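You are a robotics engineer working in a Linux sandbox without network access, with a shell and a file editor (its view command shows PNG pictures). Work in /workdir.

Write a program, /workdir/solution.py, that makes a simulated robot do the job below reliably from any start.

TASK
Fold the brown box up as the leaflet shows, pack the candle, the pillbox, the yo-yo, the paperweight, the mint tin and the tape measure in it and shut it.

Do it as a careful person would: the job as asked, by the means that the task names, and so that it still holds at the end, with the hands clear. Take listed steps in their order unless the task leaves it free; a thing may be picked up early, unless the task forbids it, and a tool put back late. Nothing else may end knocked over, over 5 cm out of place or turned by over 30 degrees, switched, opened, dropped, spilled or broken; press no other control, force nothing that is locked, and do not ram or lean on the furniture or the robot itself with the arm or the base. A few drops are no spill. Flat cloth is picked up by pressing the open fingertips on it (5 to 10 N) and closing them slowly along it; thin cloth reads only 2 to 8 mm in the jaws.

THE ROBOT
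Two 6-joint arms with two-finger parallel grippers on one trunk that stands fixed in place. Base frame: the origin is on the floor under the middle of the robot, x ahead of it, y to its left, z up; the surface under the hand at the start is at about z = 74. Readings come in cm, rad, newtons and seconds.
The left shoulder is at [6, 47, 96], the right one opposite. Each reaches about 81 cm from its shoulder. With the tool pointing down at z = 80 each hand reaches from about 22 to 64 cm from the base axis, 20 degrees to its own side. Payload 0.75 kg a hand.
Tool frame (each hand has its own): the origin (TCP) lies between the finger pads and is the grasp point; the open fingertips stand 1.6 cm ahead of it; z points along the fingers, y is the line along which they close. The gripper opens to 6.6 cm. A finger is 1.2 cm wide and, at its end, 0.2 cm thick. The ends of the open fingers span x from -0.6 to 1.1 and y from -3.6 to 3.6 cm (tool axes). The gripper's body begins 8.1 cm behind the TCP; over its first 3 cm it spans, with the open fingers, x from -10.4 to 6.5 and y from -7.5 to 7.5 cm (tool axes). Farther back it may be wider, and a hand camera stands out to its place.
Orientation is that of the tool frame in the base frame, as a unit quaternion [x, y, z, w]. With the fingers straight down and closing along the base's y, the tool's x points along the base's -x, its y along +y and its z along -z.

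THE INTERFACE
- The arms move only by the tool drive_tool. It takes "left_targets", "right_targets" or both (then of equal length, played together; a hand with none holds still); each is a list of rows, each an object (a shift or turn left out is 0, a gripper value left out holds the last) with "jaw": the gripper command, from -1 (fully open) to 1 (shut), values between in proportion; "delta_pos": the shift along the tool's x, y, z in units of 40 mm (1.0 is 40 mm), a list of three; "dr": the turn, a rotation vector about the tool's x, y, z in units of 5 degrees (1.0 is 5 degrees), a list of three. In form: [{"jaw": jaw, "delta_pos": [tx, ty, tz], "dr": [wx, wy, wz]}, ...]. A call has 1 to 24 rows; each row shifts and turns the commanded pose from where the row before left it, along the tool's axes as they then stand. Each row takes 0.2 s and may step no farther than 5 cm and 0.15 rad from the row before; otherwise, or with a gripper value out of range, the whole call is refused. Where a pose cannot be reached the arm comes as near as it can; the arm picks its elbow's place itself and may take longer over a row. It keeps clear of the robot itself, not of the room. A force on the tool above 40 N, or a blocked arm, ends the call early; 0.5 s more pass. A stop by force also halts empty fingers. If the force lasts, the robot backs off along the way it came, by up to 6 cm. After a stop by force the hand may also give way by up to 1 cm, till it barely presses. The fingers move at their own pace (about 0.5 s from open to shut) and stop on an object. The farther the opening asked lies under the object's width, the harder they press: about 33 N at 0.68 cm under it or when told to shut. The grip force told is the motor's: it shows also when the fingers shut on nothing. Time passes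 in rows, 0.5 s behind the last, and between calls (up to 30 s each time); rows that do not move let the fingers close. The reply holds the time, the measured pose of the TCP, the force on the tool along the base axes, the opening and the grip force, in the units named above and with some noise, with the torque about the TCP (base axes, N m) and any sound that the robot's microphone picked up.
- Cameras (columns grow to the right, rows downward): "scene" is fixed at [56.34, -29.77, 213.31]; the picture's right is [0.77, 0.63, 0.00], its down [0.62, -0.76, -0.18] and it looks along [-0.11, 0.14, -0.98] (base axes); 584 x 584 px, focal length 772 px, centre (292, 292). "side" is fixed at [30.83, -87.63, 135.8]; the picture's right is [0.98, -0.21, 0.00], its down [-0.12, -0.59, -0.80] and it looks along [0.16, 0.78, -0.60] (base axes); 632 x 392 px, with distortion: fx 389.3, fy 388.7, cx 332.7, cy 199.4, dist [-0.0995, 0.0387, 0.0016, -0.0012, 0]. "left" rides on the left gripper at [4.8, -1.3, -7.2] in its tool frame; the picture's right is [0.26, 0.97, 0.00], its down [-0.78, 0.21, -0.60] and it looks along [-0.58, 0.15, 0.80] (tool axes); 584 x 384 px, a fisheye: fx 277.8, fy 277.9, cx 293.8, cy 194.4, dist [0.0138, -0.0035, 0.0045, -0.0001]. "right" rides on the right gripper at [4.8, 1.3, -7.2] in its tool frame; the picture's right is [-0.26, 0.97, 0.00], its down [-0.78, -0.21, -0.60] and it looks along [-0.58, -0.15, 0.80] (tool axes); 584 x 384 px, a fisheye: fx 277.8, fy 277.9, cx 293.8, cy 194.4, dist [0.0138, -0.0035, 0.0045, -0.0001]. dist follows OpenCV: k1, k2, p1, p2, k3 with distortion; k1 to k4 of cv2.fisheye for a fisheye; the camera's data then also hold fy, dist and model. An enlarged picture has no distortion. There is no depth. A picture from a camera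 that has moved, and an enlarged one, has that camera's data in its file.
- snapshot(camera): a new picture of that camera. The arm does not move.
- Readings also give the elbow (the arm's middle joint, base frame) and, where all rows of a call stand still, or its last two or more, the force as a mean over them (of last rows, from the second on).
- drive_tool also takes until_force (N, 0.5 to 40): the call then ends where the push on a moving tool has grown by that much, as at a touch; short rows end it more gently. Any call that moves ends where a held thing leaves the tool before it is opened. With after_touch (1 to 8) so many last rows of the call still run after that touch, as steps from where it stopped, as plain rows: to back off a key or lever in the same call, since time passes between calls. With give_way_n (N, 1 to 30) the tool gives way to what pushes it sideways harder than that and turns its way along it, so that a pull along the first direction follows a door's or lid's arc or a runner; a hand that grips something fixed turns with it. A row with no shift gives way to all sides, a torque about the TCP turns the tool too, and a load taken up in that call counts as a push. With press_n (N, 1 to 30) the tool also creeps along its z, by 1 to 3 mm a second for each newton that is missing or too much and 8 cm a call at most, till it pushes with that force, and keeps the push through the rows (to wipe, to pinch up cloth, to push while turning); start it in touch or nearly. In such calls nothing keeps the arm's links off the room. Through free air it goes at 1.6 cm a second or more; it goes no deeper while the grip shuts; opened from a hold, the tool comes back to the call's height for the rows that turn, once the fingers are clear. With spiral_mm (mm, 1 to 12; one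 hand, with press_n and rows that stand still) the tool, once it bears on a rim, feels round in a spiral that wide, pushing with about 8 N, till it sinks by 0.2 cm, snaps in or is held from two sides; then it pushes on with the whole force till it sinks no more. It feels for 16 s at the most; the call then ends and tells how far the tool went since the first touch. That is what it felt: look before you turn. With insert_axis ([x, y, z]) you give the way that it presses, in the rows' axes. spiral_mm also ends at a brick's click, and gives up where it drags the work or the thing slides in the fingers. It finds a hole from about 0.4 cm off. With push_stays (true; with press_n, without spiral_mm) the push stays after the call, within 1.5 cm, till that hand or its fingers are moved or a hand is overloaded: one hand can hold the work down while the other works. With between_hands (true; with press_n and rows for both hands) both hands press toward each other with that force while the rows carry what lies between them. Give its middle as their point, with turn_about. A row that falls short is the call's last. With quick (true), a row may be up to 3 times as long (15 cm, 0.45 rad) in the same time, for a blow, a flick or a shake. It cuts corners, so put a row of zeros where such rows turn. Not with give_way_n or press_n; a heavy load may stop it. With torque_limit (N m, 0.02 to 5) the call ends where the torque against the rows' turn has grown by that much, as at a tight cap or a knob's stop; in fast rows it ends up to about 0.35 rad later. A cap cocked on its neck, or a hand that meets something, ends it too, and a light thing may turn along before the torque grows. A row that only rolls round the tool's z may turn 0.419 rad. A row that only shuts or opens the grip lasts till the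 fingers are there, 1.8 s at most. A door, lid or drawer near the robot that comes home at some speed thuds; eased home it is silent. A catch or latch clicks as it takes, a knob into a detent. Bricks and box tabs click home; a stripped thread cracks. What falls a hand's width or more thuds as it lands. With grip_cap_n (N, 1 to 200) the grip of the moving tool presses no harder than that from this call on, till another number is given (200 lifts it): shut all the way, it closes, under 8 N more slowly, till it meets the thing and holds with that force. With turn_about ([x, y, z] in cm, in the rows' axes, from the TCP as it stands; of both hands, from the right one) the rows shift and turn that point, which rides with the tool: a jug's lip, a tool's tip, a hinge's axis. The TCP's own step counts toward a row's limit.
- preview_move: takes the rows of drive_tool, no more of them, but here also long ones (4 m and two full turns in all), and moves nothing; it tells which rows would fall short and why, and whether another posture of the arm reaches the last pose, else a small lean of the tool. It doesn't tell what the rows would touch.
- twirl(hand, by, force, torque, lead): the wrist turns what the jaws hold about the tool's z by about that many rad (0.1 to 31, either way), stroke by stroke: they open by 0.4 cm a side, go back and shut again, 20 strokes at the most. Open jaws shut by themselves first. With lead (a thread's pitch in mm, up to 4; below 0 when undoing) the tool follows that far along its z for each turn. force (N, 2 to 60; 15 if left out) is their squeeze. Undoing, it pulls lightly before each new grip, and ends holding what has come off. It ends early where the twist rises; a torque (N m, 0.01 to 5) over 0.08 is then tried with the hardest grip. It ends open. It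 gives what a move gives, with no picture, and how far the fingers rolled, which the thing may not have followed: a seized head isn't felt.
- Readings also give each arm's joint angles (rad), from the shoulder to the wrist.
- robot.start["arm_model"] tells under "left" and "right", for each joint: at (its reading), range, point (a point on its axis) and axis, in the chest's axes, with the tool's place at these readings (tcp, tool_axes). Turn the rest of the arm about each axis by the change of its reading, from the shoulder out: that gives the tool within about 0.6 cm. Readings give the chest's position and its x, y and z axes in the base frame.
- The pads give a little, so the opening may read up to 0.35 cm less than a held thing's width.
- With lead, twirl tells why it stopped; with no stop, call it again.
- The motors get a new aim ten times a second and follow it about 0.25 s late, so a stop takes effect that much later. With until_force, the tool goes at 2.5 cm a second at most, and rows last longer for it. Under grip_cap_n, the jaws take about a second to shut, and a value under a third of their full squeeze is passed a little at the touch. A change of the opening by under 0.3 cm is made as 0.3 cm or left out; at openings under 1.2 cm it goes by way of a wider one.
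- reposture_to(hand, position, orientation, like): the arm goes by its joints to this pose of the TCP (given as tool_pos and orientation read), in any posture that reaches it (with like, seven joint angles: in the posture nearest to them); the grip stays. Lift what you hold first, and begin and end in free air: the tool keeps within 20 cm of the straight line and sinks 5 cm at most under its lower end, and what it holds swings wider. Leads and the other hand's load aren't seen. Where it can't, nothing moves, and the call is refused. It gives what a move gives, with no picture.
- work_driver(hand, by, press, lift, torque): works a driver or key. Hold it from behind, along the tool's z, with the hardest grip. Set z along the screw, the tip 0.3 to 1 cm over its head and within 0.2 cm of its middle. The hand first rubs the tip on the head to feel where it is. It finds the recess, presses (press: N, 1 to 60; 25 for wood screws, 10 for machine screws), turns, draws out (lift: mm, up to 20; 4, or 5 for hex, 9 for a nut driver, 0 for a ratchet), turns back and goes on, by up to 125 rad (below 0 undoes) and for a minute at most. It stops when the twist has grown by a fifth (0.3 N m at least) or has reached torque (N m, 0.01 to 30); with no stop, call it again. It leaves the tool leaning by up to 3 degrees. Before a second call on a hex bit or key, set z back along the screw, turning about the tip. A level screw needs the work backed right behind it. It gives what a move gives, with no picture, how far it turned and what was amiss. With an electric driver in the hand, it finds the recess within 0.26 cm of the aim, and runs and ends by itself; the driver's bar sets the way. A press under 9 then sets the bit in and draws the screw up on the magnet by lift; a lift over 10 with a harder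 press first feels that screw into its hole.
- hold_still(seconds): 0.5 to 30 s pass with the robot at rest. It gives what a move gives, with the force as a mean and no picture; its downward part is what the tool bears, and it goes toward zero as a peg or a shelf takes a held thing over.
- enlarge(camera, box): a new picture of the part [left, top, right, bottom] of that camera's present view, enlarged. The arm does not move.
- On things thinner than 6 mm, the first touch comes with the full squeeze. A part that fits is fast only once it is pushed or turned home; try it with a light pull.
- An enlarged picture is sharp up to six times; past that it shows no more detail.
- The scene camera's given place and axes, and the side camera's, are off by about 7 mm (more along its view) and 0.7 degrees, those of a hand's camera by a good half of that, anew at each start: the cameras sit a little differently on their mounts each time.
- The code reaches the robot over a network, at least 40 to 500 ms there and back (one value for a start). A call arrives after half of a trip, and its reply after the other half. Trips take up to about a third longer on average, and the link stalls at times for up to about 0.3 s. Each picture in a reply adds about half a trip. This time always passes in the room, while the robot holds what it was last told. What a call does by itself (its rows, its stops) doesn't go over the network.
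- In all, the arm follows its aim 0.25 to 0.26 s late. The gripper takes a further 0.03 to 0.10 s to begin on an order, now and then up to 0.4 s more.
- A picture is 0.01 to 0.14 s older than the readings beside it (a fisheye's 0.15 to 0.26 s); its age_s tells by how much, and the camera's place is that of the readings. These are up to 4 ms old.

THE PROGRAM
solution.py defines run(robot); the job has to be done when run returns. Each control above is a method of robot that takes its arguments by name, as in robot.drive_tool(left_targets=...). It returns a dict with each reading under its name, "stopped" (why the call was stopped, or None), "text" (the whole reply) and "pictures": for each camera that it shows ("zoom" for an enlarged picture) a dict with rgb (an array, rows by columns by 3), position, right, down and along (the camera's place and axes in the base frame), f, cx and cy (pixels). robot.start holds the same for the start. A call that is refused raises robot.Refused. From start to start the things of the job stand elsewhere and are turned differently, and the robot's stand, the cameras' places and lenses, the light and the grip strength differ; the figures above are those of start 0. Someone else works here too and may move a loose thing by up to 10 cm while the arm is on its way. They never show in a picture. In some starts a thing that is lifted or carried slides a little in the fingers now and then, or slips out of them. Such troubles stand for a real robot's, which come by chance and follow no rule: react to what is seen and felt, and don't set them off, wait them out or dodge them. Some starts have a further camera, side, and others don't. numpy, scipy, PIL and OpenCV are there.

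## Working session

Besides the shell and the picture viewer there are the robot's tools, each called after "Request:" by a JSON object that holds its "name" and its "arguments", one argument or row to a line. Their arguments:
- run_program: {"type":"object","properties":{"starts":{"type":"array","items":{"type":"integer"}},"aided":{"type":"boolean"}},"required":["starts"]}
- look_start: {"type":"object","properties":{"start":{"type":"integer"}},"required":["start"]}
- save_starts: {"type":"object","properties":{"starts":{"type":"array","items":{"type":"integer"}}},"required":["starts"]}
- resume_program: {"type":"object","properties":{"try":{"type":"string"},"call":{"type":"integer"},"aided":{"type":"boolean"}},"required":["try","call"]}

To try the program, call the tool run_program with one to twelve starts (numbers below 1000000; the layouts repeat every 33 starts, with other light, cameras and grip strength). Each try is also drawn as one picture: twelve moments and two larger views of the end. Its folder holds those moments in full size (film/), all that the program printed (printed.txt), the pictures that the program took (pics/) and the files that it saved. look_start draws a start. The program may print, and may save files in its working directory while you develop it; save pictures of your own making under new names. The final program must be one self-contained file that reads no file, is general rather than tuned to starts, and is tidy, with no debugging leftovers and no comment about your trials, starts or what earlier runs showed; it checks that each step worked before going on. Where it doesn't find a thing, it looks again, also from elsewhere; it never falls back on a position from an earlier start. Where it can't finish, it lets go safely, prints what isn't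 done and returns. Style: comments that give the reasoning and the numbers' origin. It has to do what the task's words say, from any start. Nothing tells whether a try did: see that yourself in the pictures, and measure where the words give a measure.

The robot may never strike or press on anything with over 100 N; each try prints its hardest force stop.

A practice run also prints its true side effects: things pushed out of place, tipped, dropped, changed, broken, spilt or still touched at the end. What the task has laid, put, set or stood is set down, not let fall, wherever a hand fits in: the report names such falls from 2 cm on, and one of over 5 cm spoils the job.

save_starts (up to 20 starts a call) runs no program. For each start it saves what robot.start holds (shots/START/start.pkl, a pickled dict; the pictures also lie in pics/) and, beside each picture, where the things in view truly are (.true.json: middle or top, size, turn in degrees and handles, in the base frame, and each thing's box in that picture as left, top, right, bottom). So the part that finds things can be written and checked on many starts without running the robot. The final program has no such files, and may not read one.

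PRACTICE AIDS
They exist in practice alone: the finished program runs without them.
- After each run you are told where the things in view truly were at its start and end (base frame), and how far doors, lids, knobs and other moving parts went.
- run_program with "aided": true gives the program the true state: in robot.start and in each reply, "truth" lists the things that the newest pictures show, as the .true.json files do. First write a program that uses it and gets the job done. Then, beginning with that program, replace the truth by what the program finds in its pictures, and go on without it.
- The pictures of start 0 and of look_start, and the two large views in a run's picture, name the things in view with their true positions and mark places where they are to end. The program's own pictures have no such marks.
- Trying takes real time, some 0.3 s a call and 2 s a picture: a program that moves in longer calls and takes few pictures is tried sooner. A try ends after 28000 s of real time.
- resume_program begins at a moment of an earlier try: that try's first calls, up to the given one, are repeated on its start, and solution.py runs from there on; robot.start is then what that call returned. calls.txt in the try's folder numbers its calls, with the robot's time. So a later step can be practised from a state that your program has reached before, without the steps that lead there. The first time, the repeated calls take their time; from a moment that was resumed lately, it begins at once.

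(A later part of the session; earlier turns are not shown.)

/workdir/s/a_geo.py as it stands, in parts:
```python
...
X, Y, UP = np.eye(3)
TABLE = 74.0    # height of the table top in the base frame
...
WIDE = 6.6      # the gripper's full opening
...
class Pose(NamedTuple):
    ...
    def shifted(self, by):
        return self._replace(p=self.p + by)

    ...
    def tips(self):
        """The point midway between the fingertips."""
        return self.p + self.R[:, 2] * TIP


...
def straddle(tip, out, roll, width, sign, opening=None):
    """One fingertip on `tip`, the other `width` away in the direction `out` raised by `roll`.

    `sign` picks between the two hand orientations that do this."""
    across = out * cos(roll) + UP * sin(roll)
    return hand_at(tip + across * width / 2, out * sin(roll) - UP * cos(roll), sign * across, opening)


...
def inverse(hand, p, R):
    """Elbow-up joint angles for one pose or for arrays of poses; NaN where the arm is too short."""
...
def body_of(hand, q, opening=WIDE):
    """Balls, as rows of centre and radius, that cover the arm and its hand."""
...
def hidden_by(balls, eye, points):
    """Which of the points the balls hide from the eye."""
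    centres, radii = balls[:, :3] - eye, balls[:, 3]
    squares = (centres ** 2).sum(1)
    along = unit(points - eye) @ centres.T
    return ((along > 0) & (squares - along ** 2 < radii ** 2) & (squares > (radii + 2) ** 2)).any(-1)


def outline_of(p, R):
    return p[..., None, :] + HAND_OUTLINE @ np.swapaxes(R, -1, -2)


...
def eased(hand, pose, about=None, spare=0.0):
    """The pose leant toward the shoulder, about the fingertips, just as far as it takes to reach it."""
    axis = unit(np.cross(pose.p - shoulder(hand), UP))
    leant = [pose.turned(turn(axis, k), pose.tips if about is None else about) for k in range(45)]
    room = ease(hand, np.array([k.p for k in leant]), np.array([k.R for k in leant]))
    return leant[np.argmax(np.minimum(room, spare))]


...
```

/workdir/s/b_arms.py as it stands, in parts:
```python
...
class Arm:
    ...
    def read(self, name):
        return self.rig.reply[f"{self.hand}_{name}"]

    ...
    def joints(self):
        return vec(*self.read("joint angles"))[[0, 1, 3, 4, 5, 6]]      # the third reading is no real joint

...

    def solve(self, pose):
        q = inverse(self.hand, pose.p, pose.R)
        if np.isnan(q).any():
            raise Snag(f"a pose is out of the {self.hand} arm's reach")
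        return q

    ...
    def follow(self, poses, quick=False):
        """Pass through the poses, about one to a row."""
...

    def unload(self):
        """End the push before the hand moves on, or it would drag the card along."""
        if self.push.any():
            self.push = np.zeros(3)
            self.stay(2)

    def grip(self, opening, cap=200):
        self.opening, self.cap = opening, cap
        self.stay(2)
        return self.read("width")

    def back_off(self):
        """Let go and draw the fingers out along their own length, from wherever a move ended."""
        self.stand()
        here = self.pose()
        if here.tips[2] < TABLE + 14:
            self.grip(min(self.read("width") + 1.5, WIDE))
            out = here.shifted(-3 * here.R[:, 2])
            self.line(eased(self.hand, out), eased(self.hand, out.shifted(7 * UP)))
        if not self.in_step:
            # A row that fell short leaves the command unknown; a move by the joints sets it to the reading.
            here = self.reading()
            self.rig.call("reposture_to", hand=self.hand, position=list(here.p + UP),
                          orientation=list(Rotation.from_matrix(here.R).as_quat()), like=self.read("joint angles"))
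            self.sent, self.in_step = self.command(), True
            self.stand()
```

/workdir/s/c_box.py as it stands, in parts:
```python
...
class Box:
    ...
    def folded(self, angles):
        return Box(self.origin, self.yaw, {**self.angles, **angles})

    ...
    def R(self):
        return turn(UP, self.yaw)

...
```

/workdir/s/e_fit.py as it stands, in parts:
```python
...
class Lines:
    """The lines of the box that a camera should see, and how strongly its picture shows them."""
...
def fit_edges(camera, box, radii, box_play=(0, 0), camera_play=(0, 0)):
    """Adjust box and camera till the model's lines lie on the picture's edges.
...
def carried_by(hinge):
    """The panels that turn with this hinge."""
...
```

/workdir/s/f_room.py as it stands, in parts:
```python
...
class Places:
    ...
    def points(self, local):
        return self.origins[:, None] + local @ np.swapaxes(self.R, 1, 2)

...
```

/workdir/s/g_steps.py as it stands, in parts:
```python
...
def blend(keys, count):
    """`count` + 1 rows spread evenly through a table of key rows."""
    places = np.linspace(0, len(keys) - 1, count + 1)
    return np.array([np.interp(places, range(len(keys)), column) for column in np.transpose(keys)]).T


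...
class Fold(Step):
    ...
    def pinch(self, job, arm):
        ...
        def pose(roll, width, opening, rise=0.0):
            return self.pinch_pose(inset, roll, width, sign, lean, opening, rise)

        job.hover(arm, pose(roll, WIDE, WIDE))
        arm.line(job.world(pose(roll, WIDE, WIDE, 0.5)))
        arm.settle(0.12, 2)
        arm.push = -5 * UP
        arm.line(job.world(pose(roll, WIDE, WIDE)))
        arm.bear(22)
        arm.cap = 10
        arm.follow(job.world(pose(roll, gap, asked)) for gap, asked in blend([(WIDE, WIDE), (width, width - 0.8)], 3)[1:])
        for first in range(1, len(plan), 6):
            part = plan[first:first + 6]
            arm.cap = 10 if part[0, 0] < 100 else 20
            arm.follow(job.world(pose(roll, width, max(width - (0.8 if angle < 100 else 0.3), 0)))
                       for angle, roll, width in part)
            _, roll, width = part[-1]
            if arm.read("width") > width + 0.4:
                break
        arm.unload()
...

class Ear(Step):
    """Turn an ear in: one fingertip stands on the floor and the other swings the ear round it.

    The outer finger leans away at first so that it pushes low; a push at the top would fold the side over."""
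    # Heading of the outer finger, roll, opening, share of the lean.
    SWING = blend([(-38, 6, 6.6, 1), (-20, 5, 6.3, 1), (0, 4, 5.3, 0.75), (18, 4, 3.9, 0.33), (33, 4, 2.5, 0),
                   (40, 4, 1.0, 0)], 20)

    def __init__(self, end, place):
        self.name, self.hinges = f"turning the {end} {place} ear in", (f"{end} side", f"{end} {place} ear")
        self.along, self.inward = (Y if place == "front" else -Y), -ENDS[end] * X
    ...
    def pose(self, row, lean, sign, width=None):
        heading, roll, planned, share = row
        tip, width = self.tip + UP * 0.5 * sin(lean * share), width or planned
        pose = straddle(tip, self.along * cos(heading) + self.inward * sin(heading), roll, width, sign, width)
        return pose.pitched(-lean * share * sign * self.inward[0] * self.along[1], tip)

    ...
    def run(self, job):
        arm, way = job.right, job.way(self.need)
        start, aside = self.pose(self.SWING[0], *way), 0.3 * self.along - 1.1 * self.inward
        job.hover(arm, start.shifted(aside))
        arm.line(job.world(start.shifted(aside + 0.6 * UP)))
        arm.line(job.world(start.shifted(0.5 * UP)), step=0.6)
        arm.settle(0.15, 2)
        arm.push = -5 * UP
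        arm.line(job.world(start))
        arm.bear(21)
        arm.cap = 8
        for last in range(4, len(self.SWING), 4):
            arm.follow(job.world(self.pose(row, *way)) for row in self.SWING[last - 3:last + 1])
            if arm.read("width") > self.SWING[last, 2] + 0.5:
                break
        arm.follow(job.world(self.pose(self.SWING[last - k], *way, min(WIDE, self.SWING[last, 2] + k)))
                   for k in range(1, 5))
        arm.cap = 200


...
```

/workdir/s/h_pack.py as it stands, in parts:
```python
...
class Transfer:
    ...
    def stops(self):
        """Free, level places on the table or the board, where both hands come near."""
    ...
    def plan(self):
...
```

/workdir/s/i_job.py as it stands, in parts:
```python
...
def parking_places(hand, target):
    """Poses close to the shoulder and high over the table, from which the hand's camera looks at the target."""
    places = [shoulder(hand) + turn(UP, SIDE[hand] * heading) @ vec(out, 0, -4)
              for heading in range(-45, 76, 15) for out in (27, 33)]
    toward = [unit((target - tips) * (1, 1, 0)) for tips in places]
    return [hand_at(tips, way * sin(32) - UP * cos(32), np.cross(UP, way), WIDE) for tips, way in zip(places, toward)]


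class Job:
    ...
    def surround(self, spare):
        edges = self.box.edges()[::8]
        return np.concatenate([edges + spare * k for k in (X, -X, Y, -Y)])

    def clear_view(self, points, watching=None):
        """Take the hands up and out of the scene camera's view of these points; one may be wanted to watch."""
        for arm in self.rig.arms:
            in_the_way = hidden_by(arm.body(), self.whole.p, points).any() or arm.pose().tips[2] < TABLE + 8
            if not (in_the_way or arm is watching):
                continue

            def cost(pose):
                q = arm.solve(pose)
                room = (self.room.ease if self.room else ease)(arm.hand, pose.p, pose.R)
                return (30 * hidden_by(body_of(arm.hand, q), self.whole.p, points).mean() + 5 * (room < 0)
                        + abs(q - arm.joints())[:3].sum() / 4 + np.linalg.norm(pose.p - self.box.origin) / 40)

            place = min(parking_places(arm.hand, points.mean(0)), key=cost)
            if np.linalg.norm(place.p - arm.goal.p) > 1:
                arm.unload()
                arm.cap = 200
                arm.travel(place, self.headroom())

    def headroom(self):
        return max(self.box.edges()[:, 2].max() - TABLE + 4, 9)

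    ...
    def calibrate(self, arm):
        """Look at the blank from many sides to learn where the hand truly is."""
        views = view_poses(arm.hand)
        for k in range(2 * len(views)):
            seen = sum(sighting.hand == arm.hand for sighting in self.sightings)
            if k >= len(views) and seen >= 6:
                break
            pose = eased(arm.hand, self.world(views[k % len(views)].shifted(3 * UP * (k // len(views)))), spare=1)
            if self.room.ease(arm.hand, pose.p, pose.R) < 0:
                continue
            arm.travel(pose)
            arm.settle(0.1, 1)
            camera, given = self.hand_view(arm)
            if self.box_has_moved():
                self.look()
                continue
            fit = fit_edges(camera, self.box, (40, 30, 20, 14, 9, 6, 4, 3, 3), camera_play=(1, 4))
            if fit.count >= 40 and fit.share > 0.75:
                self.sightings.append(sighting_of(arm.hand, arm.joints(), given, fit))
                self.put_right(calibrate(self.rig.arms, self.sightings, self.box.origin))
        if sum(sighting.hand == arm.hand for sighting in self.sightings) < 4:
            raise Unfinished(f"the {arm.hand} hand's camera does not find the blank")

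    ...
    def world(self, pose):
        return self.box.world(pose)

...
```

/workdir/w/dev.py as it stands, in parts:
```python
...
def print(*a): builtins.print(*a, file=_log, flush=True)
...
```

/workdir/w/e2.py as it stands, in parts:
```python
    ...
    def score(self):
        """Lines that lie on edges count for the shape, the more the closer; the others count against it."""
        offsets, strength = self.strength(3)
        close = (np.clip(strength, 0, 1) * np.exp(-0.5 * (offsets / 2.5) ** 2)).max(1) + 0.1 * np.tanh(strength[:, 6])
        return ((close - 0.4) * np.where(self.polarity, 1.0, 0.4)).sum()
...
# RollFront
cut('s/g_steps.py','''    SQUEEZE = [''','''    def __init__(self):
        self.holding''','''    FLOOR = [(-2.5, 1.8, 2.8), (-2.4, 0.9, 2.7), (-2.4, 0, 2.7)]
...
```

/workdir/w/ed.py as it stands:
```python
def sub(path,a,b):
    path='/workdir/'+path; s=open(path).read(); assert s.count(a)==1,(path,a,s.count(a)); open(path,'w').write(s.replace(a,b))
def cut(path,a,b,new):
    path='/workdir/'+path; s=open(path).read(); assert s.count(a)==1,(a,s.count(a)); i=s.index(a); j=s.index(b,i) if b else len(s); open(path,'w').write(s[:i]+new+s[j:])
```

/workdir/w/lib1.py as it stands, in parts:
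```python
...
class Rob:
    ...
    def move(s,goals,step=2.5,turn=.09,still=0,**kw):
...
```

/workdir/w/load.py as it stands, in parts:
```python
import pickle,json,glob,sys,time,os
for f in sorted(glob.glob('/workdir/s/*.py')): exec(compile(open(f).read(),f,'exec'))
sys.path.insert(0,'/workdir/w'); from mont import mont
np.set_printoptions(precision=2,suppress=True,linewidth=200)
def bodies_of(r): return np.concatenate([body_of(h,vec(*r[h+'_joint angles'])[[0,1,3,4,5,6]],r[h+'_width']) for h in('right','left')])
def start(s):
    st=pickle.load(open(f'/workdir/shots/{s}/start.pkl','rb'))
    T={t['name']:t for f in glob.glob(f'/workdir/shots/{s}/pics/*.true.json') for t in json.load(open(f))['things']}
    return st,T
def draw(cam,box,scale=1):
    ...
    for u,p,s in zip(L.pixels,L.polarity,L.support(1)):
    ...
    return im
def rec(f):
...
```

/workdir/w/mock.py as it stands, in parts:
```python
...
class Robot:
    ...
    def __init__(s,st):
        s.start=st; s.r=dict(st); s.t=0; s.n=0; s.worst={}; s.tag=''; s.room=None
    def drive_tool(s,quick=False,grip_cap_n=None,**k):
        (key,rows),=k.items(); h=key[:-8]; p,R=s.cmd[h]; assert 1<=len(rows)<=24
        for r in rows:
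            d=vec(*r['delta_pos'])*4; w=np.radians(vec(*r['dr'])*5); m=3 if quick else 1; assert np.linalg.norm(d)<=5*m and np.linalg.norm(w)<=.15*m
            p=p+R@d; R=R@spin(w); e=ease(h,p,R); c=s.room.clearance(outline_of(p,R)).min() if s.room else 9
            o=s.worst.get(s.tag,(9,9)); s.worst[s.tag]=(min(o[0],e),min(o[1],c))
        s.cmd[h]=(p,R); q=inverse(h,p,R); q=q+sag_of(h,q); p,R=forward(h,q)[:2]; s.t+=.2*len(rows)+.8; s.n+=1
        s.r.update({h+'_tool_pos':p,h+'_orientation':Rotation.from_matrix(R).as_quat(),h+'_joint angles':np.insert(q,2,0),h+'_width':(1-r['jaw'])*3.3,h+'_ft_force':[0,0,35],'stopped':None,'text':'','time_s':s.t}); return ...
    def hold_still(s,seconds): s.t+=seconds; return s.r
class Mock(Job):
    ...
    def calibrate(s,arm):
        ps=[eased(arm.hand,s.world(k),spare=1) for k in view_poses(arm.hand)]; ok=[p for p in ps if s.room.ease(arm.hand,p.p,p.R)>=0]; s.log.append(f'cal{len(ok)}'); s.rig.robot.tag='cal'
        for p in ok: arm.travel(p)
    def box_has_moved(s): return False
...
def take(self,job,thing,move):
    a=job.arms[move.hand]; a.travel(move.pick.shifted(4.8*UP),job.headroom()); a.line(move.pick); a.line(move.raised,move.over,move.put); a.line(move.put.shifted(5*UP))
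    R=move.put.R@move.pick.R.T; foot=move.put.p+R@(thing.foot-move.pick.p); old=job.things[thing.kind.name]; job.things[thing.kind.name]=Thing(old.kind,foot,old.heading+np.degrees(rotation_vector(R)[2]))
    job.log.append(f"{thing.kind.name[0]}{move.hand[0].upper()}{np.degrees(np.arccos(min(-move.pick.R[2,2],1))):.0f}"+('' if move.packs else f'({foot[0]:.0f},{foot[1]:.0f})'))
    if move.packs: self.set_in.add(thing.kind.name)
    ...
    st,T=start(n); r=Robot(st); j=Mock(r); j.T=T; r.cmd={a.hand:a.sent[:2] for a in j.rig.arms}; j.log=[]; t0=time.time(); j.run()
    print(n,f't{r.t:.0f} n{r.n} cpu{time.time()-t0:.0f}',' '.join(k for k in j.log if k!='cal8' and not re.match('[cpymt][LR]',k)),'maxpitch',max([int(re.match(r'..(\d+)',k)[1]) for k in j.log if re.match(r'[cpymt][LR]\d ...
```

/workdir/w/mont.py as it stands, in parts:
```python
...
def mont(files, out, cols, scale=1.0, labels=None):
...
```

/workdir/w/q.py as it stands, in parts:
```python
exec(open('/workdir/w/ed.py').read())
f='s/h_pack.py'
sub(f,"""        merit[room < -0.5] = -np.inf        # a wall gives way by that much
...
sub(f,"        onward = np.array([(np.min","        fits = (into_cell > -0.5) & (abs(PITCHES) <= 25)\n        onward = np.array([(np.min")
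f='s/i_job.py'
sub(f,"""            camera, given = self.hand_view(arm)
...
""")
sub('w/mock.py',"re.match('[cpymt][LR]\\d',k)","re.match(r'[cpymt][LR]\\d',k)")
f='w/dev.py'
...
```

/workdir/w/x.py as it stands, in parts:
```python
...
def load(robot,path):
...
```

```bash
cd /workdir; cat > /tmp/e1.py <<'E'
exec(open('/workdir/w/ed.py').read())
sub('s/a_geo.py','''def outline_of(p, R):''','''def gap_between(balls, others):
    return (np.linalg.norm(balls[:, None, :3] - others[:, :3], axis=-1) - balls[:, None, 3] - others[:, 3]).min()


def outline_of(p, R):''')
sub('s/b_arms.py','''    def solve(self, pose):''','''    def sweep(self, pose):
        """Balls that cover the arm on its way to `pose`."""
        return np.concatenate([body_of(self.hand, q) for q in np.linspace(self.joints(), self.solve(pose), 5)])

    def solve(self, pose):''')
cut('s/b_arms.py','    def unload(self):','    def grip(self','''    def ease_off(self):
        """Press less where the force nears the 40 N at which the robot stops."""
        excess = np.linalg.norm(self.read("ft_force")) - 29
        self.push = self.push * np.clip(1 - excess / max(np.linalg.norm(self.push), 1), 0.6, 1)

    def unload(self, rise=0.0):
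        """End the push before the hand moves on, or it would drag the card along."""
        if self.push.any() or rise:
            self.push = np.zeros(3)
            self.follow([self.goal.shifted(rise * UP)] * 2)

''')
sub('s/b_arms.py','''            self.grip(min(self.read("width") + 1.5, WIDE))
            out = here.shifted(-3 * here.R[:, 2])
''','''            # Opening a rolled hand jabs its lower fingertip downward, where it can stick in the card.
            self.unload(rise=0.3 + abs(here.R[2, 1]))
            self.grip(min(self.read("width") + 1.5, WIDE))
            out = self.goal.shifted(-3 * here.R[:, 2])
''')
sub('s/g_steps.py','''        arm.unload()
        arm.follow(job.world(straddle(seam + UP * 0.3, flap.out''','''        arm.unload(rise=0.5)
        arm.follow(job.world(straddle(seam + UP * 0.6, flap.out''')
cut('s/g_steps.py','        for first in range(1, len(plan), 6):','\n\nclass Ear(','''        for first in range(1, len(plan), 5):
            # The jaws are asked for less than the plan so that they press; the flap holds them back by `lag`.
            part, lag = plan[first:first + 5], np.clip(arm.read("width") - arm.opening, 0, 0.8)
            asked = np.maximum(part[:, 2] - np.where(part[:, 0] < 100, 0.8, 0.3), 0)
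            arm.cap = 10 if part[0, 0] < 100 else 20
            arm.ease_off()
            arm.follow(job.world(pose(roll, min(k + lag, width), k)) for (_, roll, width), k in zip(part, asked))
            _, roll, width = part[-1]
            if arm.read("width") > width + 0.4:
                break
        arm.unload(rise=0.4)
        arm.cap = 200
        arm.follow(job.world(pose(roll, gap, gap, 0.4))
                   for roll, gap in blend([(roll, arm.read("width")), (15, WIDE)], 8)[1:])
''')
sub('s/g_steps.py','''        for last in range(4, len(self.SWING), 4):
''','''        for last in range(4, len(self.SWING), 4):
            arm.ease_off()
''')
cut('s/i_job.py','    def clear_view(self','    def headroom','''    def other(self, arm):
        return self.left if arm is self.right else self.right

    def park(self, arm, points, kept_free, watching=False):
        """Take a hand to where it hides none of the points and keeps out of the balls `kept_free`."""
        def cost(pose):
            q = arm.solve(pose)
            body, room = body_of(arm.hand, q), (self.room.ease if self.room else ease)(arm.hand, pose.p, pose.R)
            blocked = gap_between(arm.sweep(pose), self.other(arm).body()) < 0
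            return (30 * hidden_by(body, self.whole.p, points).mean() + 5 * (room < 0) + 20 * blocked
                    + max(10 - gap_between(body, kept_free), 0) + abs(q - arm.joints())[:3].sum() / 4
                    + watching * np.linalg.norm(pose.p - self.box.origin) / 40)

        place = min(parking_places(arm.hand, points.mean(0)), key=cost)
        if np.linalg.norm(place.p - arm.goal.p) > 1:
            arm.unload()
            arm.cap = 200
            arm.travel(place, self.headroom())

    def clear_view(self, points, watching=None):
        """Take the hands up and out of the scene camera's view of these points; one may be wanted to watch."""
        for arm in sorted(self.rig.arms, key=lambda k: k is watching):
            if arm is watching or not arm.is_up() or hidden_by(arm.body(), self.whole.p, points).any():
                self.park(arm, points, self.other(arm).body(), arm is watching)

    def travel(self, arm, pose):
        """Take a hand to `pose`; the other arm makes way unless it is at work."""
        other, sweep = self.other(arm), arm.sweep(pose)
        if other.is_up() and gap_between(sweep, other.body()) < 6:
            self.park(other, self.surround(1), sweep)
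        arm.unload()
        arm.cap = 200
        arm.travel(pose, self.headroom())

''')
sub('s/i_job.py','''        arm.unload()
        arm.cap = 200
        arm.travel(eased(arm.hand, self.world(pose).shifted(rise * UP), spare=-0.25), self.headroom())
''','''        self.travel(arm, eased(arm.hand, self.world(pose).shifted(rise * UP), spare=-0.25))
''')
sub('s/i_job.py','            arm.travel(pose)\n','            self.travel(arm, pose)\n')
sub('s/h_pack.py','''        arm.cap = 200
        arm.travel(move.pick.shifted(4.8 * UP), job.headroom())
''','''        job.travel(arm, move.pick.shifted(4.8 * UP))
''')
sub('s/b_arms.py','''    def sweep(self''','''    def is_up(self):
        return self.pose().tips[2] > TABLE + 8

    def sweep(self''')
sub('w/mock.py','a.travel(move.pick.shifted(4.8*UP),job.headroom())','job.travel(a,move.pick.shifted(4.8*UP))')
sub('w/mock.py','for p in ok: arm.travel(p)','for p in ok: s.travel(arm,p)')
sub('w/mock.py',"            o=s.worst.get(s.tag,(9,9)); s.worst[s.tag]=(min(o[0],e),min(o[1],c))\n","""            o=s.worst.get(s.tag,(9,9)); s.worst[s.tag]=(min(o[0],e),min(o[1],c))
            oh='left' if h=='right' else 'right'; g=gap_between(body_of(h,inverse(h,p,R),(1-r['jaw'])*3.3),body_of(oh,inverse(oh,*s.cmd[oh]),s.r[oh+'_width'])); s.gaps[s.tag]=min(s.gaps.get(s.tag,9),g)
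""")
sub('w/mock.py',"s.worst={};","s.worst={}; s.gaps={};")
sub('w/mock.py',"and k[:4]!='Pack'))","and k[:4]!='Pack'),'| GAP',' '.join(f'{k}:{g:.1f}' for k,g in r.gaps.items() if g<0))")
E
python3 /tmp/e1.py; (python3 w/mock.py 0 1 2 4 5 6 7 8 9 > /tmp/m1.txt 2>&1 & python3 w/mock.py 10 11 12 13 14 15 16 17 18 19 > /tmp/m2.txt 2>&1; wait); cat /tmp/m1.txt /tmp/m2.txt | cut -c1-420
```

```text
0 t1200 n494 cpu9 Earbei>(38,-19,8) RollFriis>(39,-10,8) maxpitch 25 | BAD Foldtfs:-0.9/4.2 Foldtfw:-1.5/8.2 | GAP RollFriis:-1.6 RaiseBtbw:-0.8
1 t1269 n521 cpu14 cal>(41,-13,-4) Earfei>(37,-17,-4) RollFriis>(41,-11,-4) BackEatbe>(41,-11,12) Shutstl>(41,-6,12) maxpitch 10 | BAD  | GAP RollFriis:-2.5
2 t1301 n527 cpu13 cal>(41,-11,-12) Earfei>(37,-16,-12) RollFriis>(42,-11,-8) BackEatbe>(41,-11,12) Shutstl>(38,-9,4) maxpitch 30 | BAD  | GAP RollFriis:-2.5
4 t1251 n518 cpu12 cal>(40,-16,12) Earfei>(40,-16,-16) Earfei>(36,-20,-8) RollFriis>(42,-11,-8) BackEatbe>(39,-12,8) Shutstl>(38,-9,8) maxpitch 25 | BAD  | GAP RollFriis:-2.5
5 t1261 n512 cpu13 cal>(42,-13,-8) Earfei>(39,-19,-8) RollFriis>(42,-11,-8) BackEatbe>(41,-11,12) Shutstl>(38,-9,8) maxpitch 25 | BAD  | GAP RollFriis:-2.5
6 t1296 n527 cpu14 cal>(41,-16,8) Earfei>(41,-16,-12) Earfei>(39,-18,-12) RollFriis>(42,-11,-8) BackEatbe>(41,-11,12) Shutstl>(38,-9,8) maxpitch 10 | BAD  | GAP RollFriis:-2.5
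7 t1265 n513 cpu15 Earfei>(36,-15,-8) RollFriis>(42,-11,-8) BackEatbe>(41,-11,12) Shutstl>(38,-9,8) maxpitch 10 | BAD  | GAP RollFriis:-2.5
8 t1198 n494 cpu11 cal>(41,-14,0) Earfei>(37,-17,0) RollFriis>(41,-10,0) Packttm>(36,-10,4) maxpitch 25 | BAD  | GAP RollFriis:-2.1
9 t1285 n516 cpu13 Earfei>(37,-16,-12) RollFriis>(42,-11,-8) BackEatbe>(41,-11,12) Shutstl>(38,-9,8) maxpitch 15 | BAD  | GAP RollFriis:-2.5
10 t1259 n517 cpu13 cal>(40,-13,-16) Earfei>(38,-17,-8) RollFriis>(42,-11,-8) BackEatbe>(41,-11,12) Shutstl>(38,-9,8) maxpitch 25 | BAD  | GAP RollFriis:-2.5
11 t1245 n509 cpu14 cal>(39,-18,4) Earfei>(42,-21,-24) RaiseFtfw>(35,-24,8) RollFriis>(37,-13,8) Packttm>(37,-13,32) Shutstl>(36,-11,8) maxpitch 35 | BAD Foldtwt:-2.1/3.4 Foldtfw:-2.0/6.4 | GAP RollFriis:-1.9
12 t1274 n525 cpu15 cal>(36,-20,32) cal5 Foldtns>(42,-26,-24) RaiseFtfw>(35,-20,-12) RollFriis>(35,-12,32) Foldtfw>(35,-24,32) BackEatbe>(37,-14,8) Shutstl>(33,-12,-8) maxpitch 40 | BAD cal:-1.1/9.0 Foldtfs:-2.0/9.0 Foldtfw:-1.9/4.8 | GAP RollFriis:-1.6
13 t1192 n494 cpu16 cal>(40,-13,0) Earfei>(37,-17,0) RollFriis>(41,-10,0) Packttm>(36,-10,4) maxpitch 25 | BAD  | GAP RollFriis:-2.1
14 t1280 n523 cpu13 cal>(41,-13,-4) Earfei>(37,-17,-4) RollFriis>(41,-11,-4) BackEatbe>(41,-11,12) Shutstl>(38,-9,8) maxpitch 10 | BAD  | GAP RollFriis:-2.5
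15 t1295 n522 cpu12 cal>(43,-18,20) Foldtfs>(45,-18,-8) Earfei>(40,-22,0) RollFriis>(41,-10,0) Packttm>(41,-12,16) Shutstl>(41,-7,8) maxpitch 15 | BAD  | GAP RollFriis:-2.1
16 t1272 n516 cpu12 Earfei>(37,-16,-12) RollFriis>(42,-11,-8) BackEatbe>(41,-11,12) Shutstl>(38,-9,8) maxpitch 20 | BAD  | GAP RollFriis:-2.5
17 t1279 n520 cpu14 cal>(40,-9,-12) Earfei>(38,-17,-12) RollFriis>(42,-11,-8) BackEatbe>(41,-11,12) Shutstl>(38,-9,8) maxpitch 10 | BAD  | GAP RollFriis:-2.5
Stopped (a pose is out of the left arm's reach); looking again.
18 t1286 n532 cpu16 cal>(43,-20,4) Earfei>(47,-22,-20) Earfei>(40,-23,16) RaiseFtfw>(40,-21,20) RollFriis>(40,-13,4) [RollFriis -0.4] BackEatbe>(40,-12,16) Packttm>(40,-19,16) Shutstl>(39,-12,12) [Shutstl -1.0] maxpitch 30 | BAD Foldtfw:-1.7/7.4 | GAP RollFriis:-2.5
19 t1286 n527 cpu15 cal>(43,-17,16) Foldtfs>(45,-18,-8) Earfei>(41,-23,0) RaiseFtfw>(41,-19,8) RollFriis>(41,-11,4) Packttm>(42,-10,20) Shutstl>(42,-6,12) maxpitch 25 | BAD Foldtfw:-1.3/9.0 | GAP RollFriis:-2.0
```

```bash
cd /workdir; cat s/c_box.py s/e_fit.py; ls runs/069_start0/*.pkl | tail -30 | grep look | tail -2
```

```text
# ----------------------------------------------------------------------------------------------- box model
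# Box frame: origin under the middle of the floor, Y toward the front wall, X toward the "far" side (the box
# is worked with its front to the robot's left). Outlines are measured on the flat blank.

CARD = 0.3                          # thickness; every hinge lies in the middle of it
HALF_WIDTH, HALF_DEPTH = 10.15, 8.65
WALL, ROLL_TOP, INNER_WALL, BACK_WALL, LID = 4.51, 0.67, 4.29, 4.57, 16.28     # hinge to hinge or edge
RIM = 4.8                           # height of the rolled front wall
ENDS = {"far": 1, "near": -1}


class Panel(NamedTuple):
    parent: Optional[str]
    hinge: np.ndarray       # middle of the crease, on the flat blank
    out: np.ndarray         # direction from the crease to the free edge, on the flat blank
    outline: list           # counter-clockwise


def mirrored(points):
    return [(-x, y) for x, y in points[::-1]]


def blank_panels():
    def panel(parent, x, y, out, outline):
        return Panel(parent, vec(x, y, CARD / 2), out, outline)

    def across(parent, y, out, half):
        return panel(parent, 0, y, out, half + mirrored(half))

    panels = {
        "floor": across(None, 0, Y, [(10.15, -8.65), (10.15, 8.65)]),
        "front wall": across("floor", 8.65, Y, [(10.2, 8.65), (10.33, 9.25), (10.33, 13.16)]),
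        "wall top": across("front wall", 13.16, Y, [(9.92, 13.16), (9.92, 13.83)]),
        "inner wall": across("wall top", 13.83, Y, [(9.92, 13.83), (9.62, 18.12), (7.37, 18.12), (7.18, 18.43),
                                                    (4.08, 18.43), (3.88, 18.12)]),
        "back wall": across("floor", -8.65, -Y, [(10.19, -13.22), (10.19, -8.65)]),
        "lid": across("back wall", -13.22, -Y, [(9.66, -29.5), (9.66, -13.22)]),
        "tuck": across("lid", -29.5, -Y, [(8.08, -33.24), (9.28, -29.5)]),
    }
    for end, s in ENDS.items():
        flip = list if s > 0 else mirrored
        side = f"{end} side"
        panels[side] = panel("floor", 10.15 * s, 0, s * X, flip([(10.15, -8.3), (14.7, -8.3), (14.7, 8.3),
                                                                 (10.15, 8.3)]))
        panels[f"{end} front ear"] = panel(side, 12.5 * s, 8.3, Y, flip([
            (10.52, 8.3), (14.51, 8.3), (14.51, 12.2), (13.52, 14.17), (10.52, 14.17)]))
        panels[f"{end} back ear"] = panel(side, 12.5 * s, -8.3, -Y, flip([
            (10.52, -8.3), (10.52, -13.63), (13.52, -13.63), (14.51, -11.62), (14.51, -8.3)]))
        panels[f"{end} wing"] = panel("lid", 9.66 * s, -22.5, s * X, flip([
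            (9.66, -13.8), (9.66, -28.95), (13.45, -27.45), (13.45, -17.93), (12.47, -16.05), (11.52, -14.78),
            (10.61, -14.08)]))
    return panels


PANELS = blank_panels()
NAMES = list(PANELS)
HINGES = NAMES[1:]
CELL, CORNER = 0.04, vec(-16, -35)      # grain and origin of the blank's raster


def blank_raster():
    """Which panel each point of the flat blank belongs to; -1 beside it."""
    raster = np.full((1400, 800), -1, np.int16)
    for k, panel in enumerate(PANELS.values()):
        corners = ((np.array(panel.outline) - CORNER) / CELL - 0.5) * 16
        cv2.fillPoly(raster, [np.round(corners).astype(np.int32)], k, shift=4)
    return raster


RASTER = blank_raster()


def panel_under(xy):
    cells = np.clip((xy - CORNER) / CELL, 0, [799, 1399]).astype(int)
    return RASTER[cells[..., 1], cells[..., 0]]


def edge_samples(spacing=0.45):
    """Points along all cut edges and creases: panel, place, outward normal and the crease's hinge or 0."""
    samples = []
    for k, panel in enumerate(PANELS.values()):
        corners = np.array(panel.outline, float)
        for a, b in zip(corners, np.roll(corners, -1, 0)):
            length = np.linalg.norm(b - a)
            count, normal = int((length - 0.3) / spacing), vec(b[1] - a[1], a[0] - b[0]) / length
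            for share in (np.arange(count) + 0.5) / max(count, 1):
                place = a + (b - a) * (0.15 + share * (length - 0.3)) / length
                beyond = panel_under(place + 0.08 * normal)
                if beyond < 0 or NAMES[beyond] == panel.parent or PANELS[NAMES[beyond]].parent == NAMES[k]:
                    samples.append((k, (*place, CARD / 2), (*normal, 0), max(k, beyond) * (beyond >= 0)))
    return [np.array(column) for column in zip(*samples)]


EDGE_PANEL, EDGE_PLACE, EDGE_NORMAL, EDGE_HINGE = edge_samples()
# The rolled front wall holds itself, its ears and the sides square.
ROLLED = {"front wall": 90, "wall top": 85, "inner wall": 95, "far side": 90, "near side": 90,
          "far front ear": 90, "near front ear": 90}


class Box:
    """Where the box stands and how far each crease is folded."""

    def __init__(self, origin, yaw, angles=None):
        self.origin, self.yaw = vec(*origin), float(yaw)
        self.angles = dict(angles or dict.fromkeys(HINGES, 0.0))

    def moved(self, origin, yaw):
        return Box(origin, yaw, self.angles)

    def put(self, pose):
        return self.moved(pose.p, np.degrees(np.arctan2(pose.R[1, 0], pose.R[0, 0])))

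    def folded(self, angles):
        return Box(self.origin, self.yaw, {**self.angles, **angles})

    @property
    def R(self):
        return turn(UP, self.yaw)

    def point(self, local):
        return self.origin + local @ self.R.T

    def local(self, point):
        return (point - self.origin) @ self.R

    def world(self, pose):
        return Pose(self.point(pose.p), self.R @ pose.R, pose.opening)

    def own(self, pose):
        return Pose(self.local(pose.p), self.R.T @ pose.R, pose.opening)

    def holds(self, point):
        return (abs(self.local(point)[:2]) < (HALF_WIDTH, HALF_DEPTH)).all()

    def frames(self):
        """For each panel the rotation and shift that take the flat blank's points to the base frame."""
        frames = {"floor": (self.R, self.origin)}
        for name in HINGES:
            panel = PANELS[name]
            R, t = frames[panel.parent]
            fold = turn(np.cross(panel.out, UP), self.angles[name])
            frames[name] = (R @ fold, t + R @ (panel.hinge - fold @ panel.hinge))
        return [np.array(column) for column in zip(*(frames[name] for name in NAMES))]

    def edges(self):
        R, t = self.frames()
        return np.einsum("nij,nj->ni", R[EDGE_PANEL], EDGE_PLACE) + t[EDGE_PANEL]

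    def lines(self):
        """Every edge sample on the inner and then on the outer face, and the edge's direction there."""
        R = self.frames()[0][EDGE_PANEL]
        middle, out, face = self.edges(), np.einsum("nij,nj->ni", R, EDGE_NORMAL), R[..., 2]
        # The inner faces of a folded crease meet short of the hinge.
        short = np.tan(np.radians(np.clip(self.edge_angles(), 0, 120) / 2))
        inner = middle + (face - out * short[:, None]) * CARD / 2
        return np.r_[inner, middle - face * CARD / 2], np.tile(np.cross(out, face), (2, 1))

    def edge_angles(self):
        return vec(0, *(self.angles[name] for name in HINGES))[EDGE_HINGE]

    @property
    def rolled(self):
        return all(self.angles[name] == angle for name, angle in ROLLED.items())

    def loose_hinges(self):
        """The creases that are bent and free to swing."""
        return [name for name in HINGES if self.angles[name] > 4 and not (self.rolled and name in ROLLED)]

    def cast(self, eye, rays):
        """How far each ray goes till it meets card, and the panel that it meets (-1: none)."""
        depth, met = np.full(rays.shape[:-1], np.inf), np.full(rays.shape[:-1], -1)
        for k, (R, t) in enumerate(zip(*self.frames())):
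            start, along = (eye - t) @ R, rays @ R
            for face in (0.0, CARD / 2, CARD):
                reach = (face - start[2]) / (along[..., 2] + 1e-12)
                hit = (reach > 0) & (reach < depth) & (panel_under(start[:2] + reach[..., None] * along[..., :2]) == k)
                depth[hit], met[hit] = reach[hit], k
        return depth, met

    def front_profile(self):
        """Joints of the front wall's strip as (y, z) from its hinge, and the direction of each piece."""
        slopes = np.cumsum([self.angles[name] for name in ("front wall", "wall top", "inner wall")])
        pieces = np.c_[cos(slopes), sin(slopes)] * vec(WALL, ROLL_TOP, INNER_WALL)[:, None]
        return np.cumsum(pieces, 0), slopes


# ------------------------------------------------------------------------------- fitting the box to pictures

class Lines:
    """The lines of the box that a camera should see, and how strongly its picture shows them."""

    def __init__(self, camera, box, panels=None):
        points, along = box.lines()
        wanted = np.tile((EDGE_HINGE == 0) | (box.edge_angles() > 25), 2)
        if panels is not None:
            wanted &= np.tile(np.isin(EDGE_PANEL, panels), 2)
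        index = np.flatnonzero(wanted & ~camera.misses(points))
        sight = points[index] - camera.p
        index = index[box.cast(camera.p, unit(sight))[0] > np.linalg.norm(sight, axis=1) - 0.1]
        pixels = camera.project(points[index])
        tangent = unit(camera.project(points[index] + 0.02 * along[index]) - pixels + 1e-9)
        normal = tangent[:, ::-1] * (1, -1)
        # Card on one side only makes an outline, known by its colour; any other line is a change of shade.
        card = box.cast(camera.p, camera.rays(pixels[:, None] + normal[:, None] * vec(-2.5, -0.4, 0.4, 2.5)[:, None]))[1] >= 0
        polarity = card[:, 1].astype(int) - card[:, 2]
        keep = np.where(polarity == 0, card[:, 0] & card[:, 3], card[:, 0] != card[:, 3])
        self.camera, self.index, self.polarity = camera, index[keep], polarity[keep]
        self.pixels, self.tangent, self.normal = pixels[keep], tangent[keep], normal[keep]
        self.panel = EDGE_PANEL[self.index % len(EDGE_PANEL)]

    def strength(self, radius):
        """Offsets across the lines, and at each of them the step in the picture; 1 is a clear edge."""
        offsets = np.arange(-radius - 1.5, radius + 1.6, 0.5)
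        if not len(self.index):
            return offsets[3:-3], np.zeros((0, len(offsets) - 6))
        across = self.pixels[:, None] + self.normal[:, None] * offsets[:, None]
        profile = np.mean([sample(self.camera.features, across + k * self.tangent[:, None], np.nan)
                           for k in (-1.5, 0, 1.5)], 0)
        step = np.nan_to_num(profile[:, :-6] - profile[:, 6:])
        polarity = self.polarity[:, None]
        return offsets[3:-3], np.where(polarity, polarity * step[..., 0] / 0.3, abs(step[..., 1]) / 0.25)

    def nearest(self, radius):
        """For each line the offset of the nearest clear edge, and whether there is one."""
        offsets, strength = self.strength(radius)
        best = (np.minimum(strength, 0.8) * np.exp(-0.5 * (offsets / radius) ** 2) + 0.1 * strength).argmax(1)
        peak = strength[np.arange(len(best)), best]
        weights = np.clip(strength - peak[:, None] / 2, 0, None) * (abs(offsets - offsets[best][:, None]) <= 2)
        return (weights * offsets).sum(1) / (weights.sum(1) + 1e-9), peak > 0.35

    def support(self, radius=1.5):
        """How well each line is borne out, from 0 to 1."""
        return np.clip(self.strength(radius)[1].max(1), 0, 1)

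    def score(self):
        """Lines that lie on edges count for the shape, the more the closer; the others count against it."""
        offsets, strength = self.strength(3)
        close = (np.clip(strength, 0, 1) * np.exp(-0.5 * (offsets / 2.5) ** 2)).max(1) + 0.1 * np.tanh(strength[:, 6])
        return ((close - 0.4) * np.where(self.polarity, 1.0, 0.4)).sum()


class Fit(NamedTuple):
    box: Box
    camera: Camera
    count: int              # outline samples in view
    share: float            # of them, those that the picture bears out
    certainty: np.ndarray   # inverse covariance of the camera's shift and turn


def fit_edges(camera, box, radii, box_play=(0, 0), camera_play=(0, 0)):
    """Adjust box and camera till the model's lines lie on the picture's edges.

    Edges are sought within each of `radii` pixels in turn. A play is how far place (cm) and turn (degrees)
    may be off; 0 holds them fixed."""
    play = np.r_[[camera_play[0]] * 3, [np.radians(camera_play[1])] * 3, [box_play[0]] * 2, box_play[1]]
    free = np.flatnonzero(play)

    def state(x):
        return (camera.placed(camera.p + x[:3], spin(x[3:6]) @ camera.R),
                box.moved(box.origin + vec(*x[6:8], 0), box.yaw + x[8]))

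    def across(x, lines):
        seen_by, shape = state(x)
        return (seen_by.project(shape.lines()[0][lines.index]) * lines.normal).sum(1)

    x, certainty = np.zeros(len(play)), np.eye(len(free))
    for radius in radii:
        lines = Lines(*state(x))
        offset, found = lines.nearest(radius)
        trust = found * np.where(lines.polarity, 1.0, 0.5 if radius < 5 else 0.0)
        here = across(x, lines)
        slope = np.array([across(x + 0.001 * k, lines) - here for k in np.diag(play)[free]]).T / 0.001
        step, spread = np.zeros(len(free)), max(0.5, radius / 5)
        for _ in range(4):
            # Neighbouring samples err alike, so about six of them count as one.
            weight = trust / (spread ** 2 + (slope @ step - offset) ** 2) / 6
            certainty = slope.T @ (slope * weight[:, None]) + np.eye(len(free))
            step = np.linalg.solve(certainty, slope.T @ (weight * offset) - x[free] / play[free])
        x[free] += step * play[free]
    lines = Lines(*state(x))
    borne = lines.support(1.0)[lines.polarity != 0] > 0.45
    return Fit(*state(x)[::-1], len(borne), borne.sum() / max(len(borne), 1),
               (certainty / np.outer(play[free], play[free]))[:6, :6])


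def carried_by(hinge):
    """The panels that turn with this hinge."""
    family = [hinge]
    for name in HINGES:
        if PANELS[name].parent in family:
            family.append(name)
    return [NAMES.index(name) for name in family]


def likeliest(cameras, shapes, hinge):
    """Of several shapes that differ in what a hinge carries, the one whose lines the pictures show best."""
    return max(shapes, key=lambda shape: sum(Lines(camera, shape, carried_by(hinge)).score() for camera in cameras))


def shapes_of(box, hinge):
    """The shapes to choose from when a hinge may stand anywhere."""
    if hinge == "front wall":
        # The strip bends at its top crease first, and at the inner one when that is square. Unless it is
        # rolled round the ears, it springs well back from upright.
        return [box.folded({hinge: wall, "wall top": min(bend, 88), "inner wall": max(bend - 88, 0)})
                for wall in range(0, 73, 6) for bend in range(0, 133, 12)] + [box.folded(ROLLED)]
    if hinge == "back wall":
        return [box.folded({hinge: wall, "lid": lid}) for wall in range(0, 94, 3)
                for lid in range(0, 94, 6) if lid < wall + 10]
    return [box.folded({hinge: angle}) for angle in range(0, 112, 3)]


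def place_box(scene, box):
    """The box's place in a scene picture, given about how it is folded and turned."""
    return fit_edges(scene, find_box(scene, box, np.arange(-12, 13, 3))[0], (14, 9, 6, 4, 3), box_play=(1.5, 3))


def read_box(scene, slant, box, hinges):
    """The box's place and folds, starting from what they were; `hinges` may have changed a lot.

    From above, a flap that lies flat looks like one that is raised by 25 degrees; the hand camera's slanting
    view tells them apart."""
    def cameras():
        return scene, fit_edges(slant, box, (6, 4, 3), camera_play=(0.25, 0.5)).camera

    box = place_box(scene, box).box
    for hinge in hinges:
        box = likeliest(cameras(), shapes_of(box, hinge), hinge)
    box = fit_edges(scene, box, (4, 3, 2), box_play=(0.5, 1)).box
    both = cameras()
    for changes in ((0, 4, -4, 8, -8, 12, -12), (0, 1.5, -1.5)):    # a crease's friction lets it rest so far apart
        for hinge in box.loose_hinges():
            box = likeliest(both, [box.folded({hinge: box.angles[hinge] + k}) for k in changes], hinge)
    return fit_edges(scene, box, (3, 2, 2), box_play=(0.5, 1))


# --------------------------------------------------------------------------------------------- calibration

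class Sighting(NamedTuple):
    """A hand camera's pose as the readings give it, and as found from the blank's outline."""
    hand: str
    q: np.ndarray
    given: Pose
    found: Pose
    weight: np.ndarray


def true_camera(hand, q, given, zero, mount):
    read, true = forward(hand, q), forward(hand, q + zero)
    return Pose(true.p + true.R @ (read.R.T @ (given.p - read.p) + mount[:3]),
                true.R @ spin(mount[3:]) @ read.R.T @ given.R)


def sighting_of(hand, q, given, fit):
    # The gears' backlash adds about 0.06 cm and 0.004 rad to what the picture leaves open.
    covariance = np.linalg.inv(fit.certainty) + np.diag([0.06 ** 2] * 3 + [0.004 ** 2] * 3)
    return Sighting(hand, q, given, Pose(fit.camera.p, fit.camera.R), np.linalg.cholesky(np.linalg.inv(covariance)).T)


def calibrate(arms, sightings, pivot):
    """Find the joints' zero errors and the cameras' mounts that explain the sightings.

    The blank's place is known from the scene camera only, so all that was found from it may be off by a shift
    and a turn on the table; the function that puts this right is returned."""
    # How far each may be off: arm joints, wrist joints, the mount's place and turn; then that shift and turn.
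    play = np.r_[np.tile(np.repeat([0.015, 0.04, 0.6, 0.01], 3), 2), 2, 2, 2]
    first = {arm.hand: 12 * k for k, arm in enumerate(arms)}

    def put_right(pose, x):
        return pose.turned(turn(UP, x[26]), pivot).shifted(vec(*x[24:26], 0))

    def errors(scaled):
        x, gaps = scaled * play, [scaled]
        for seen in sightings:
            model = true_camera(seen.hand, seen.q, seen.given, *x[first[seen.hand]:][:12].reshape(2, 6))
            found = put_right(seen.found, x)
            gaps.append(seen.weight @ np.r_[model.p - found.p, rotation_vector(model.R @ found.R.T)])
        return np.concatenate(gaps)

    guess = np.r_[np.ravel([(arm.zero, arm.mount) for arm in arms]), 0, 0, 0]
    best = least_squares(errors, guess / play, loss="soft_l1", f_scale=2, ftol=1e-3).x * play
    for arm in arms:
        arm.zero, arm.mount = best[first[arm.hand]:][:12].reshape(2, 6)
        arm.stand()
    return lambda pose: put_right(pose, best)
runs/069_start0/d039_look.pkl
runs/069_start0/d040_look.pkl
```

```bash
cd /workdir; cat > w/t14.py <<'E'
exec(open('/workdir/w/load.py').read())
d=rec(sys.argv[1]); print(d['b'].angles, d['before'][2]); c,s=d['c'],d['s']
s=fit_edges(s,d['b'],(6,4,3),camera_play=(.25,.5)).camera
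for B in (86,89,92):
  print(B,[ (L,round(Lines(c,b,carried_by('back wall')).score()),round(Lines(s,b,carried_by('back wall')).score())) for L in (72,78,81,84,87,90,93) for b in [d['b'].folded({'back wall':B,'lid':L})]])
a=draw(c,d['b'],1.3); b=draw(s,d['b'],1.5); cv2.imwrite('/tmp/a.png',a); cv2.imwrite('/tmp/b.png',b); mont('w/m.png',2,1,['/tmp/a.png','/tmp/b.png'])
E
python3 w/t14.py runs/069_start0/d040_look.pkl; cat w/mont.py
```

```text
{'front wall': 90, 'wall top': 85, 'inner wall': 95, 'back wall': 91.5, 'lid': 84, 'tuck': 70.5, 'far side': 90, 'far front ear': 90, 'far back ear': 83.5, 'far wing': 79.5, 'near side': 90, 'near front ear': 90, 'near back ear': 82.0, 'near wing': 80.0} {'front wall': 90, 'wall top': 85, 'inner wall': 95, 'back wall': 27, 'lid': 0, 'tuck': 70.5, 'far side': 90, 'far front ear': 90, 'far back ear': 90, 'far wing': 82.0, 'near side': 90, 'near front ear': 90, 'near back ear': 94.0, 'near wing': 90.5}
86 [(72, 33, 21), (78, 59, 24), (81, 91, 46), (84, 115, 57), (87, 91, 76), (90, 96, 110), (93, 95, 62)]
89 [(72, 80, 22), (78, 102, 46), (81, 130, 58), (84, 146, 75), (87, 128, 107), (90, 129, 67), (93, 128, 77)]
92 [(72, 76, 22), (78, 98, 55), (81, 121, 72), (84, 142, 102), (87, 118, 81), (90, 106, 76), (93, 102, 58)]
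import sys, cv2, numpy as np
def mont(files, out, cols, scale=1.0, labels=None):
    ims=[cv2.imread(f) if isinstance(f,str) else f for f in files]
    ims=[i if i is not None else np.zeros((10,10,3),np.uint8) for i in ims]
    ims=[cv2.resize(i,None,fx=scale,fy=scale,interpolation=cv2.INTER_AREA if scale<1 else cv2.INTER_CUBIC) for i in ims]
    h=max(i.shape[0] for i in ims); w=max(i.shape[1] for i in ims)
    rows=(len(ims)+cols-1)//cols
    M=np.zeros((rows*h,cols*w,3),np.uint8)
    for k,i in enumerate(ims):
        r,c=divmod(k,cols); M[r*h:r*h+i.shape[0],c*w:c*w+i.shape[1]]=i
        if labels: cv2.putText(M,str(labels[k]),(c*w+4,r*h+16),0,0.55,(0,255,255),2)
    cv2.imwrite(out,M)
if __name__=='__main__':
    fs=sys.argv[4:]
    mont(fs,sys.argv[1],int(sys.argv[2]),float(sys.argv[3]),[f.split('/')[-1][:-4] for f in fs])[ WARN:0@0.859] global loadsave.cpp:275 findDecoder imread_('m'): can't open/read file: check file path/integrity
[ WARN:0@0.859] global loadsave.cpp:275 findDecoder imread_('p'): can't open/read file: check file path/integrity
[ WARN:0@0.859] global loadsave.cpp:275 findDecoder imread_('n'): can't open/read file: check file path/integrity
[ WARN:0@0.859] global loadsave.cpp:275 findDecoder imread_('g'): can't open/read file: check file path/integrity
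Traceback (most recent call last):
  File "/workdir/w/t14.py", line 6, in <module>
    a=draw(c,d['b'],1.3); b=draw(s,d['b'],1.5); cv2.imwrite('/tmp/a.png',a); cv2.imwrite('/tmp/b.png',b); mont('w/m.png',2,1,['/tmp/a.png','/tmp/b.png'])
                                                                                                          ~~~~^^^^^^^^^^^^^^^^^^^^^^^^^^^^^^^^^^^^^^^^^^^
  File "/workdir/w/mont.py", line 5, in mont
    ims=[cv2.resize(i,None,fx=scale,fy=scale,interpolation=cv2.INTER_AREA if scale<1 else cv2.INTER_CUBIC) for i in ims]
                                                                             ^^^^^^^
TypeError: '<' not supported between instances of 'list' and 'int'
```

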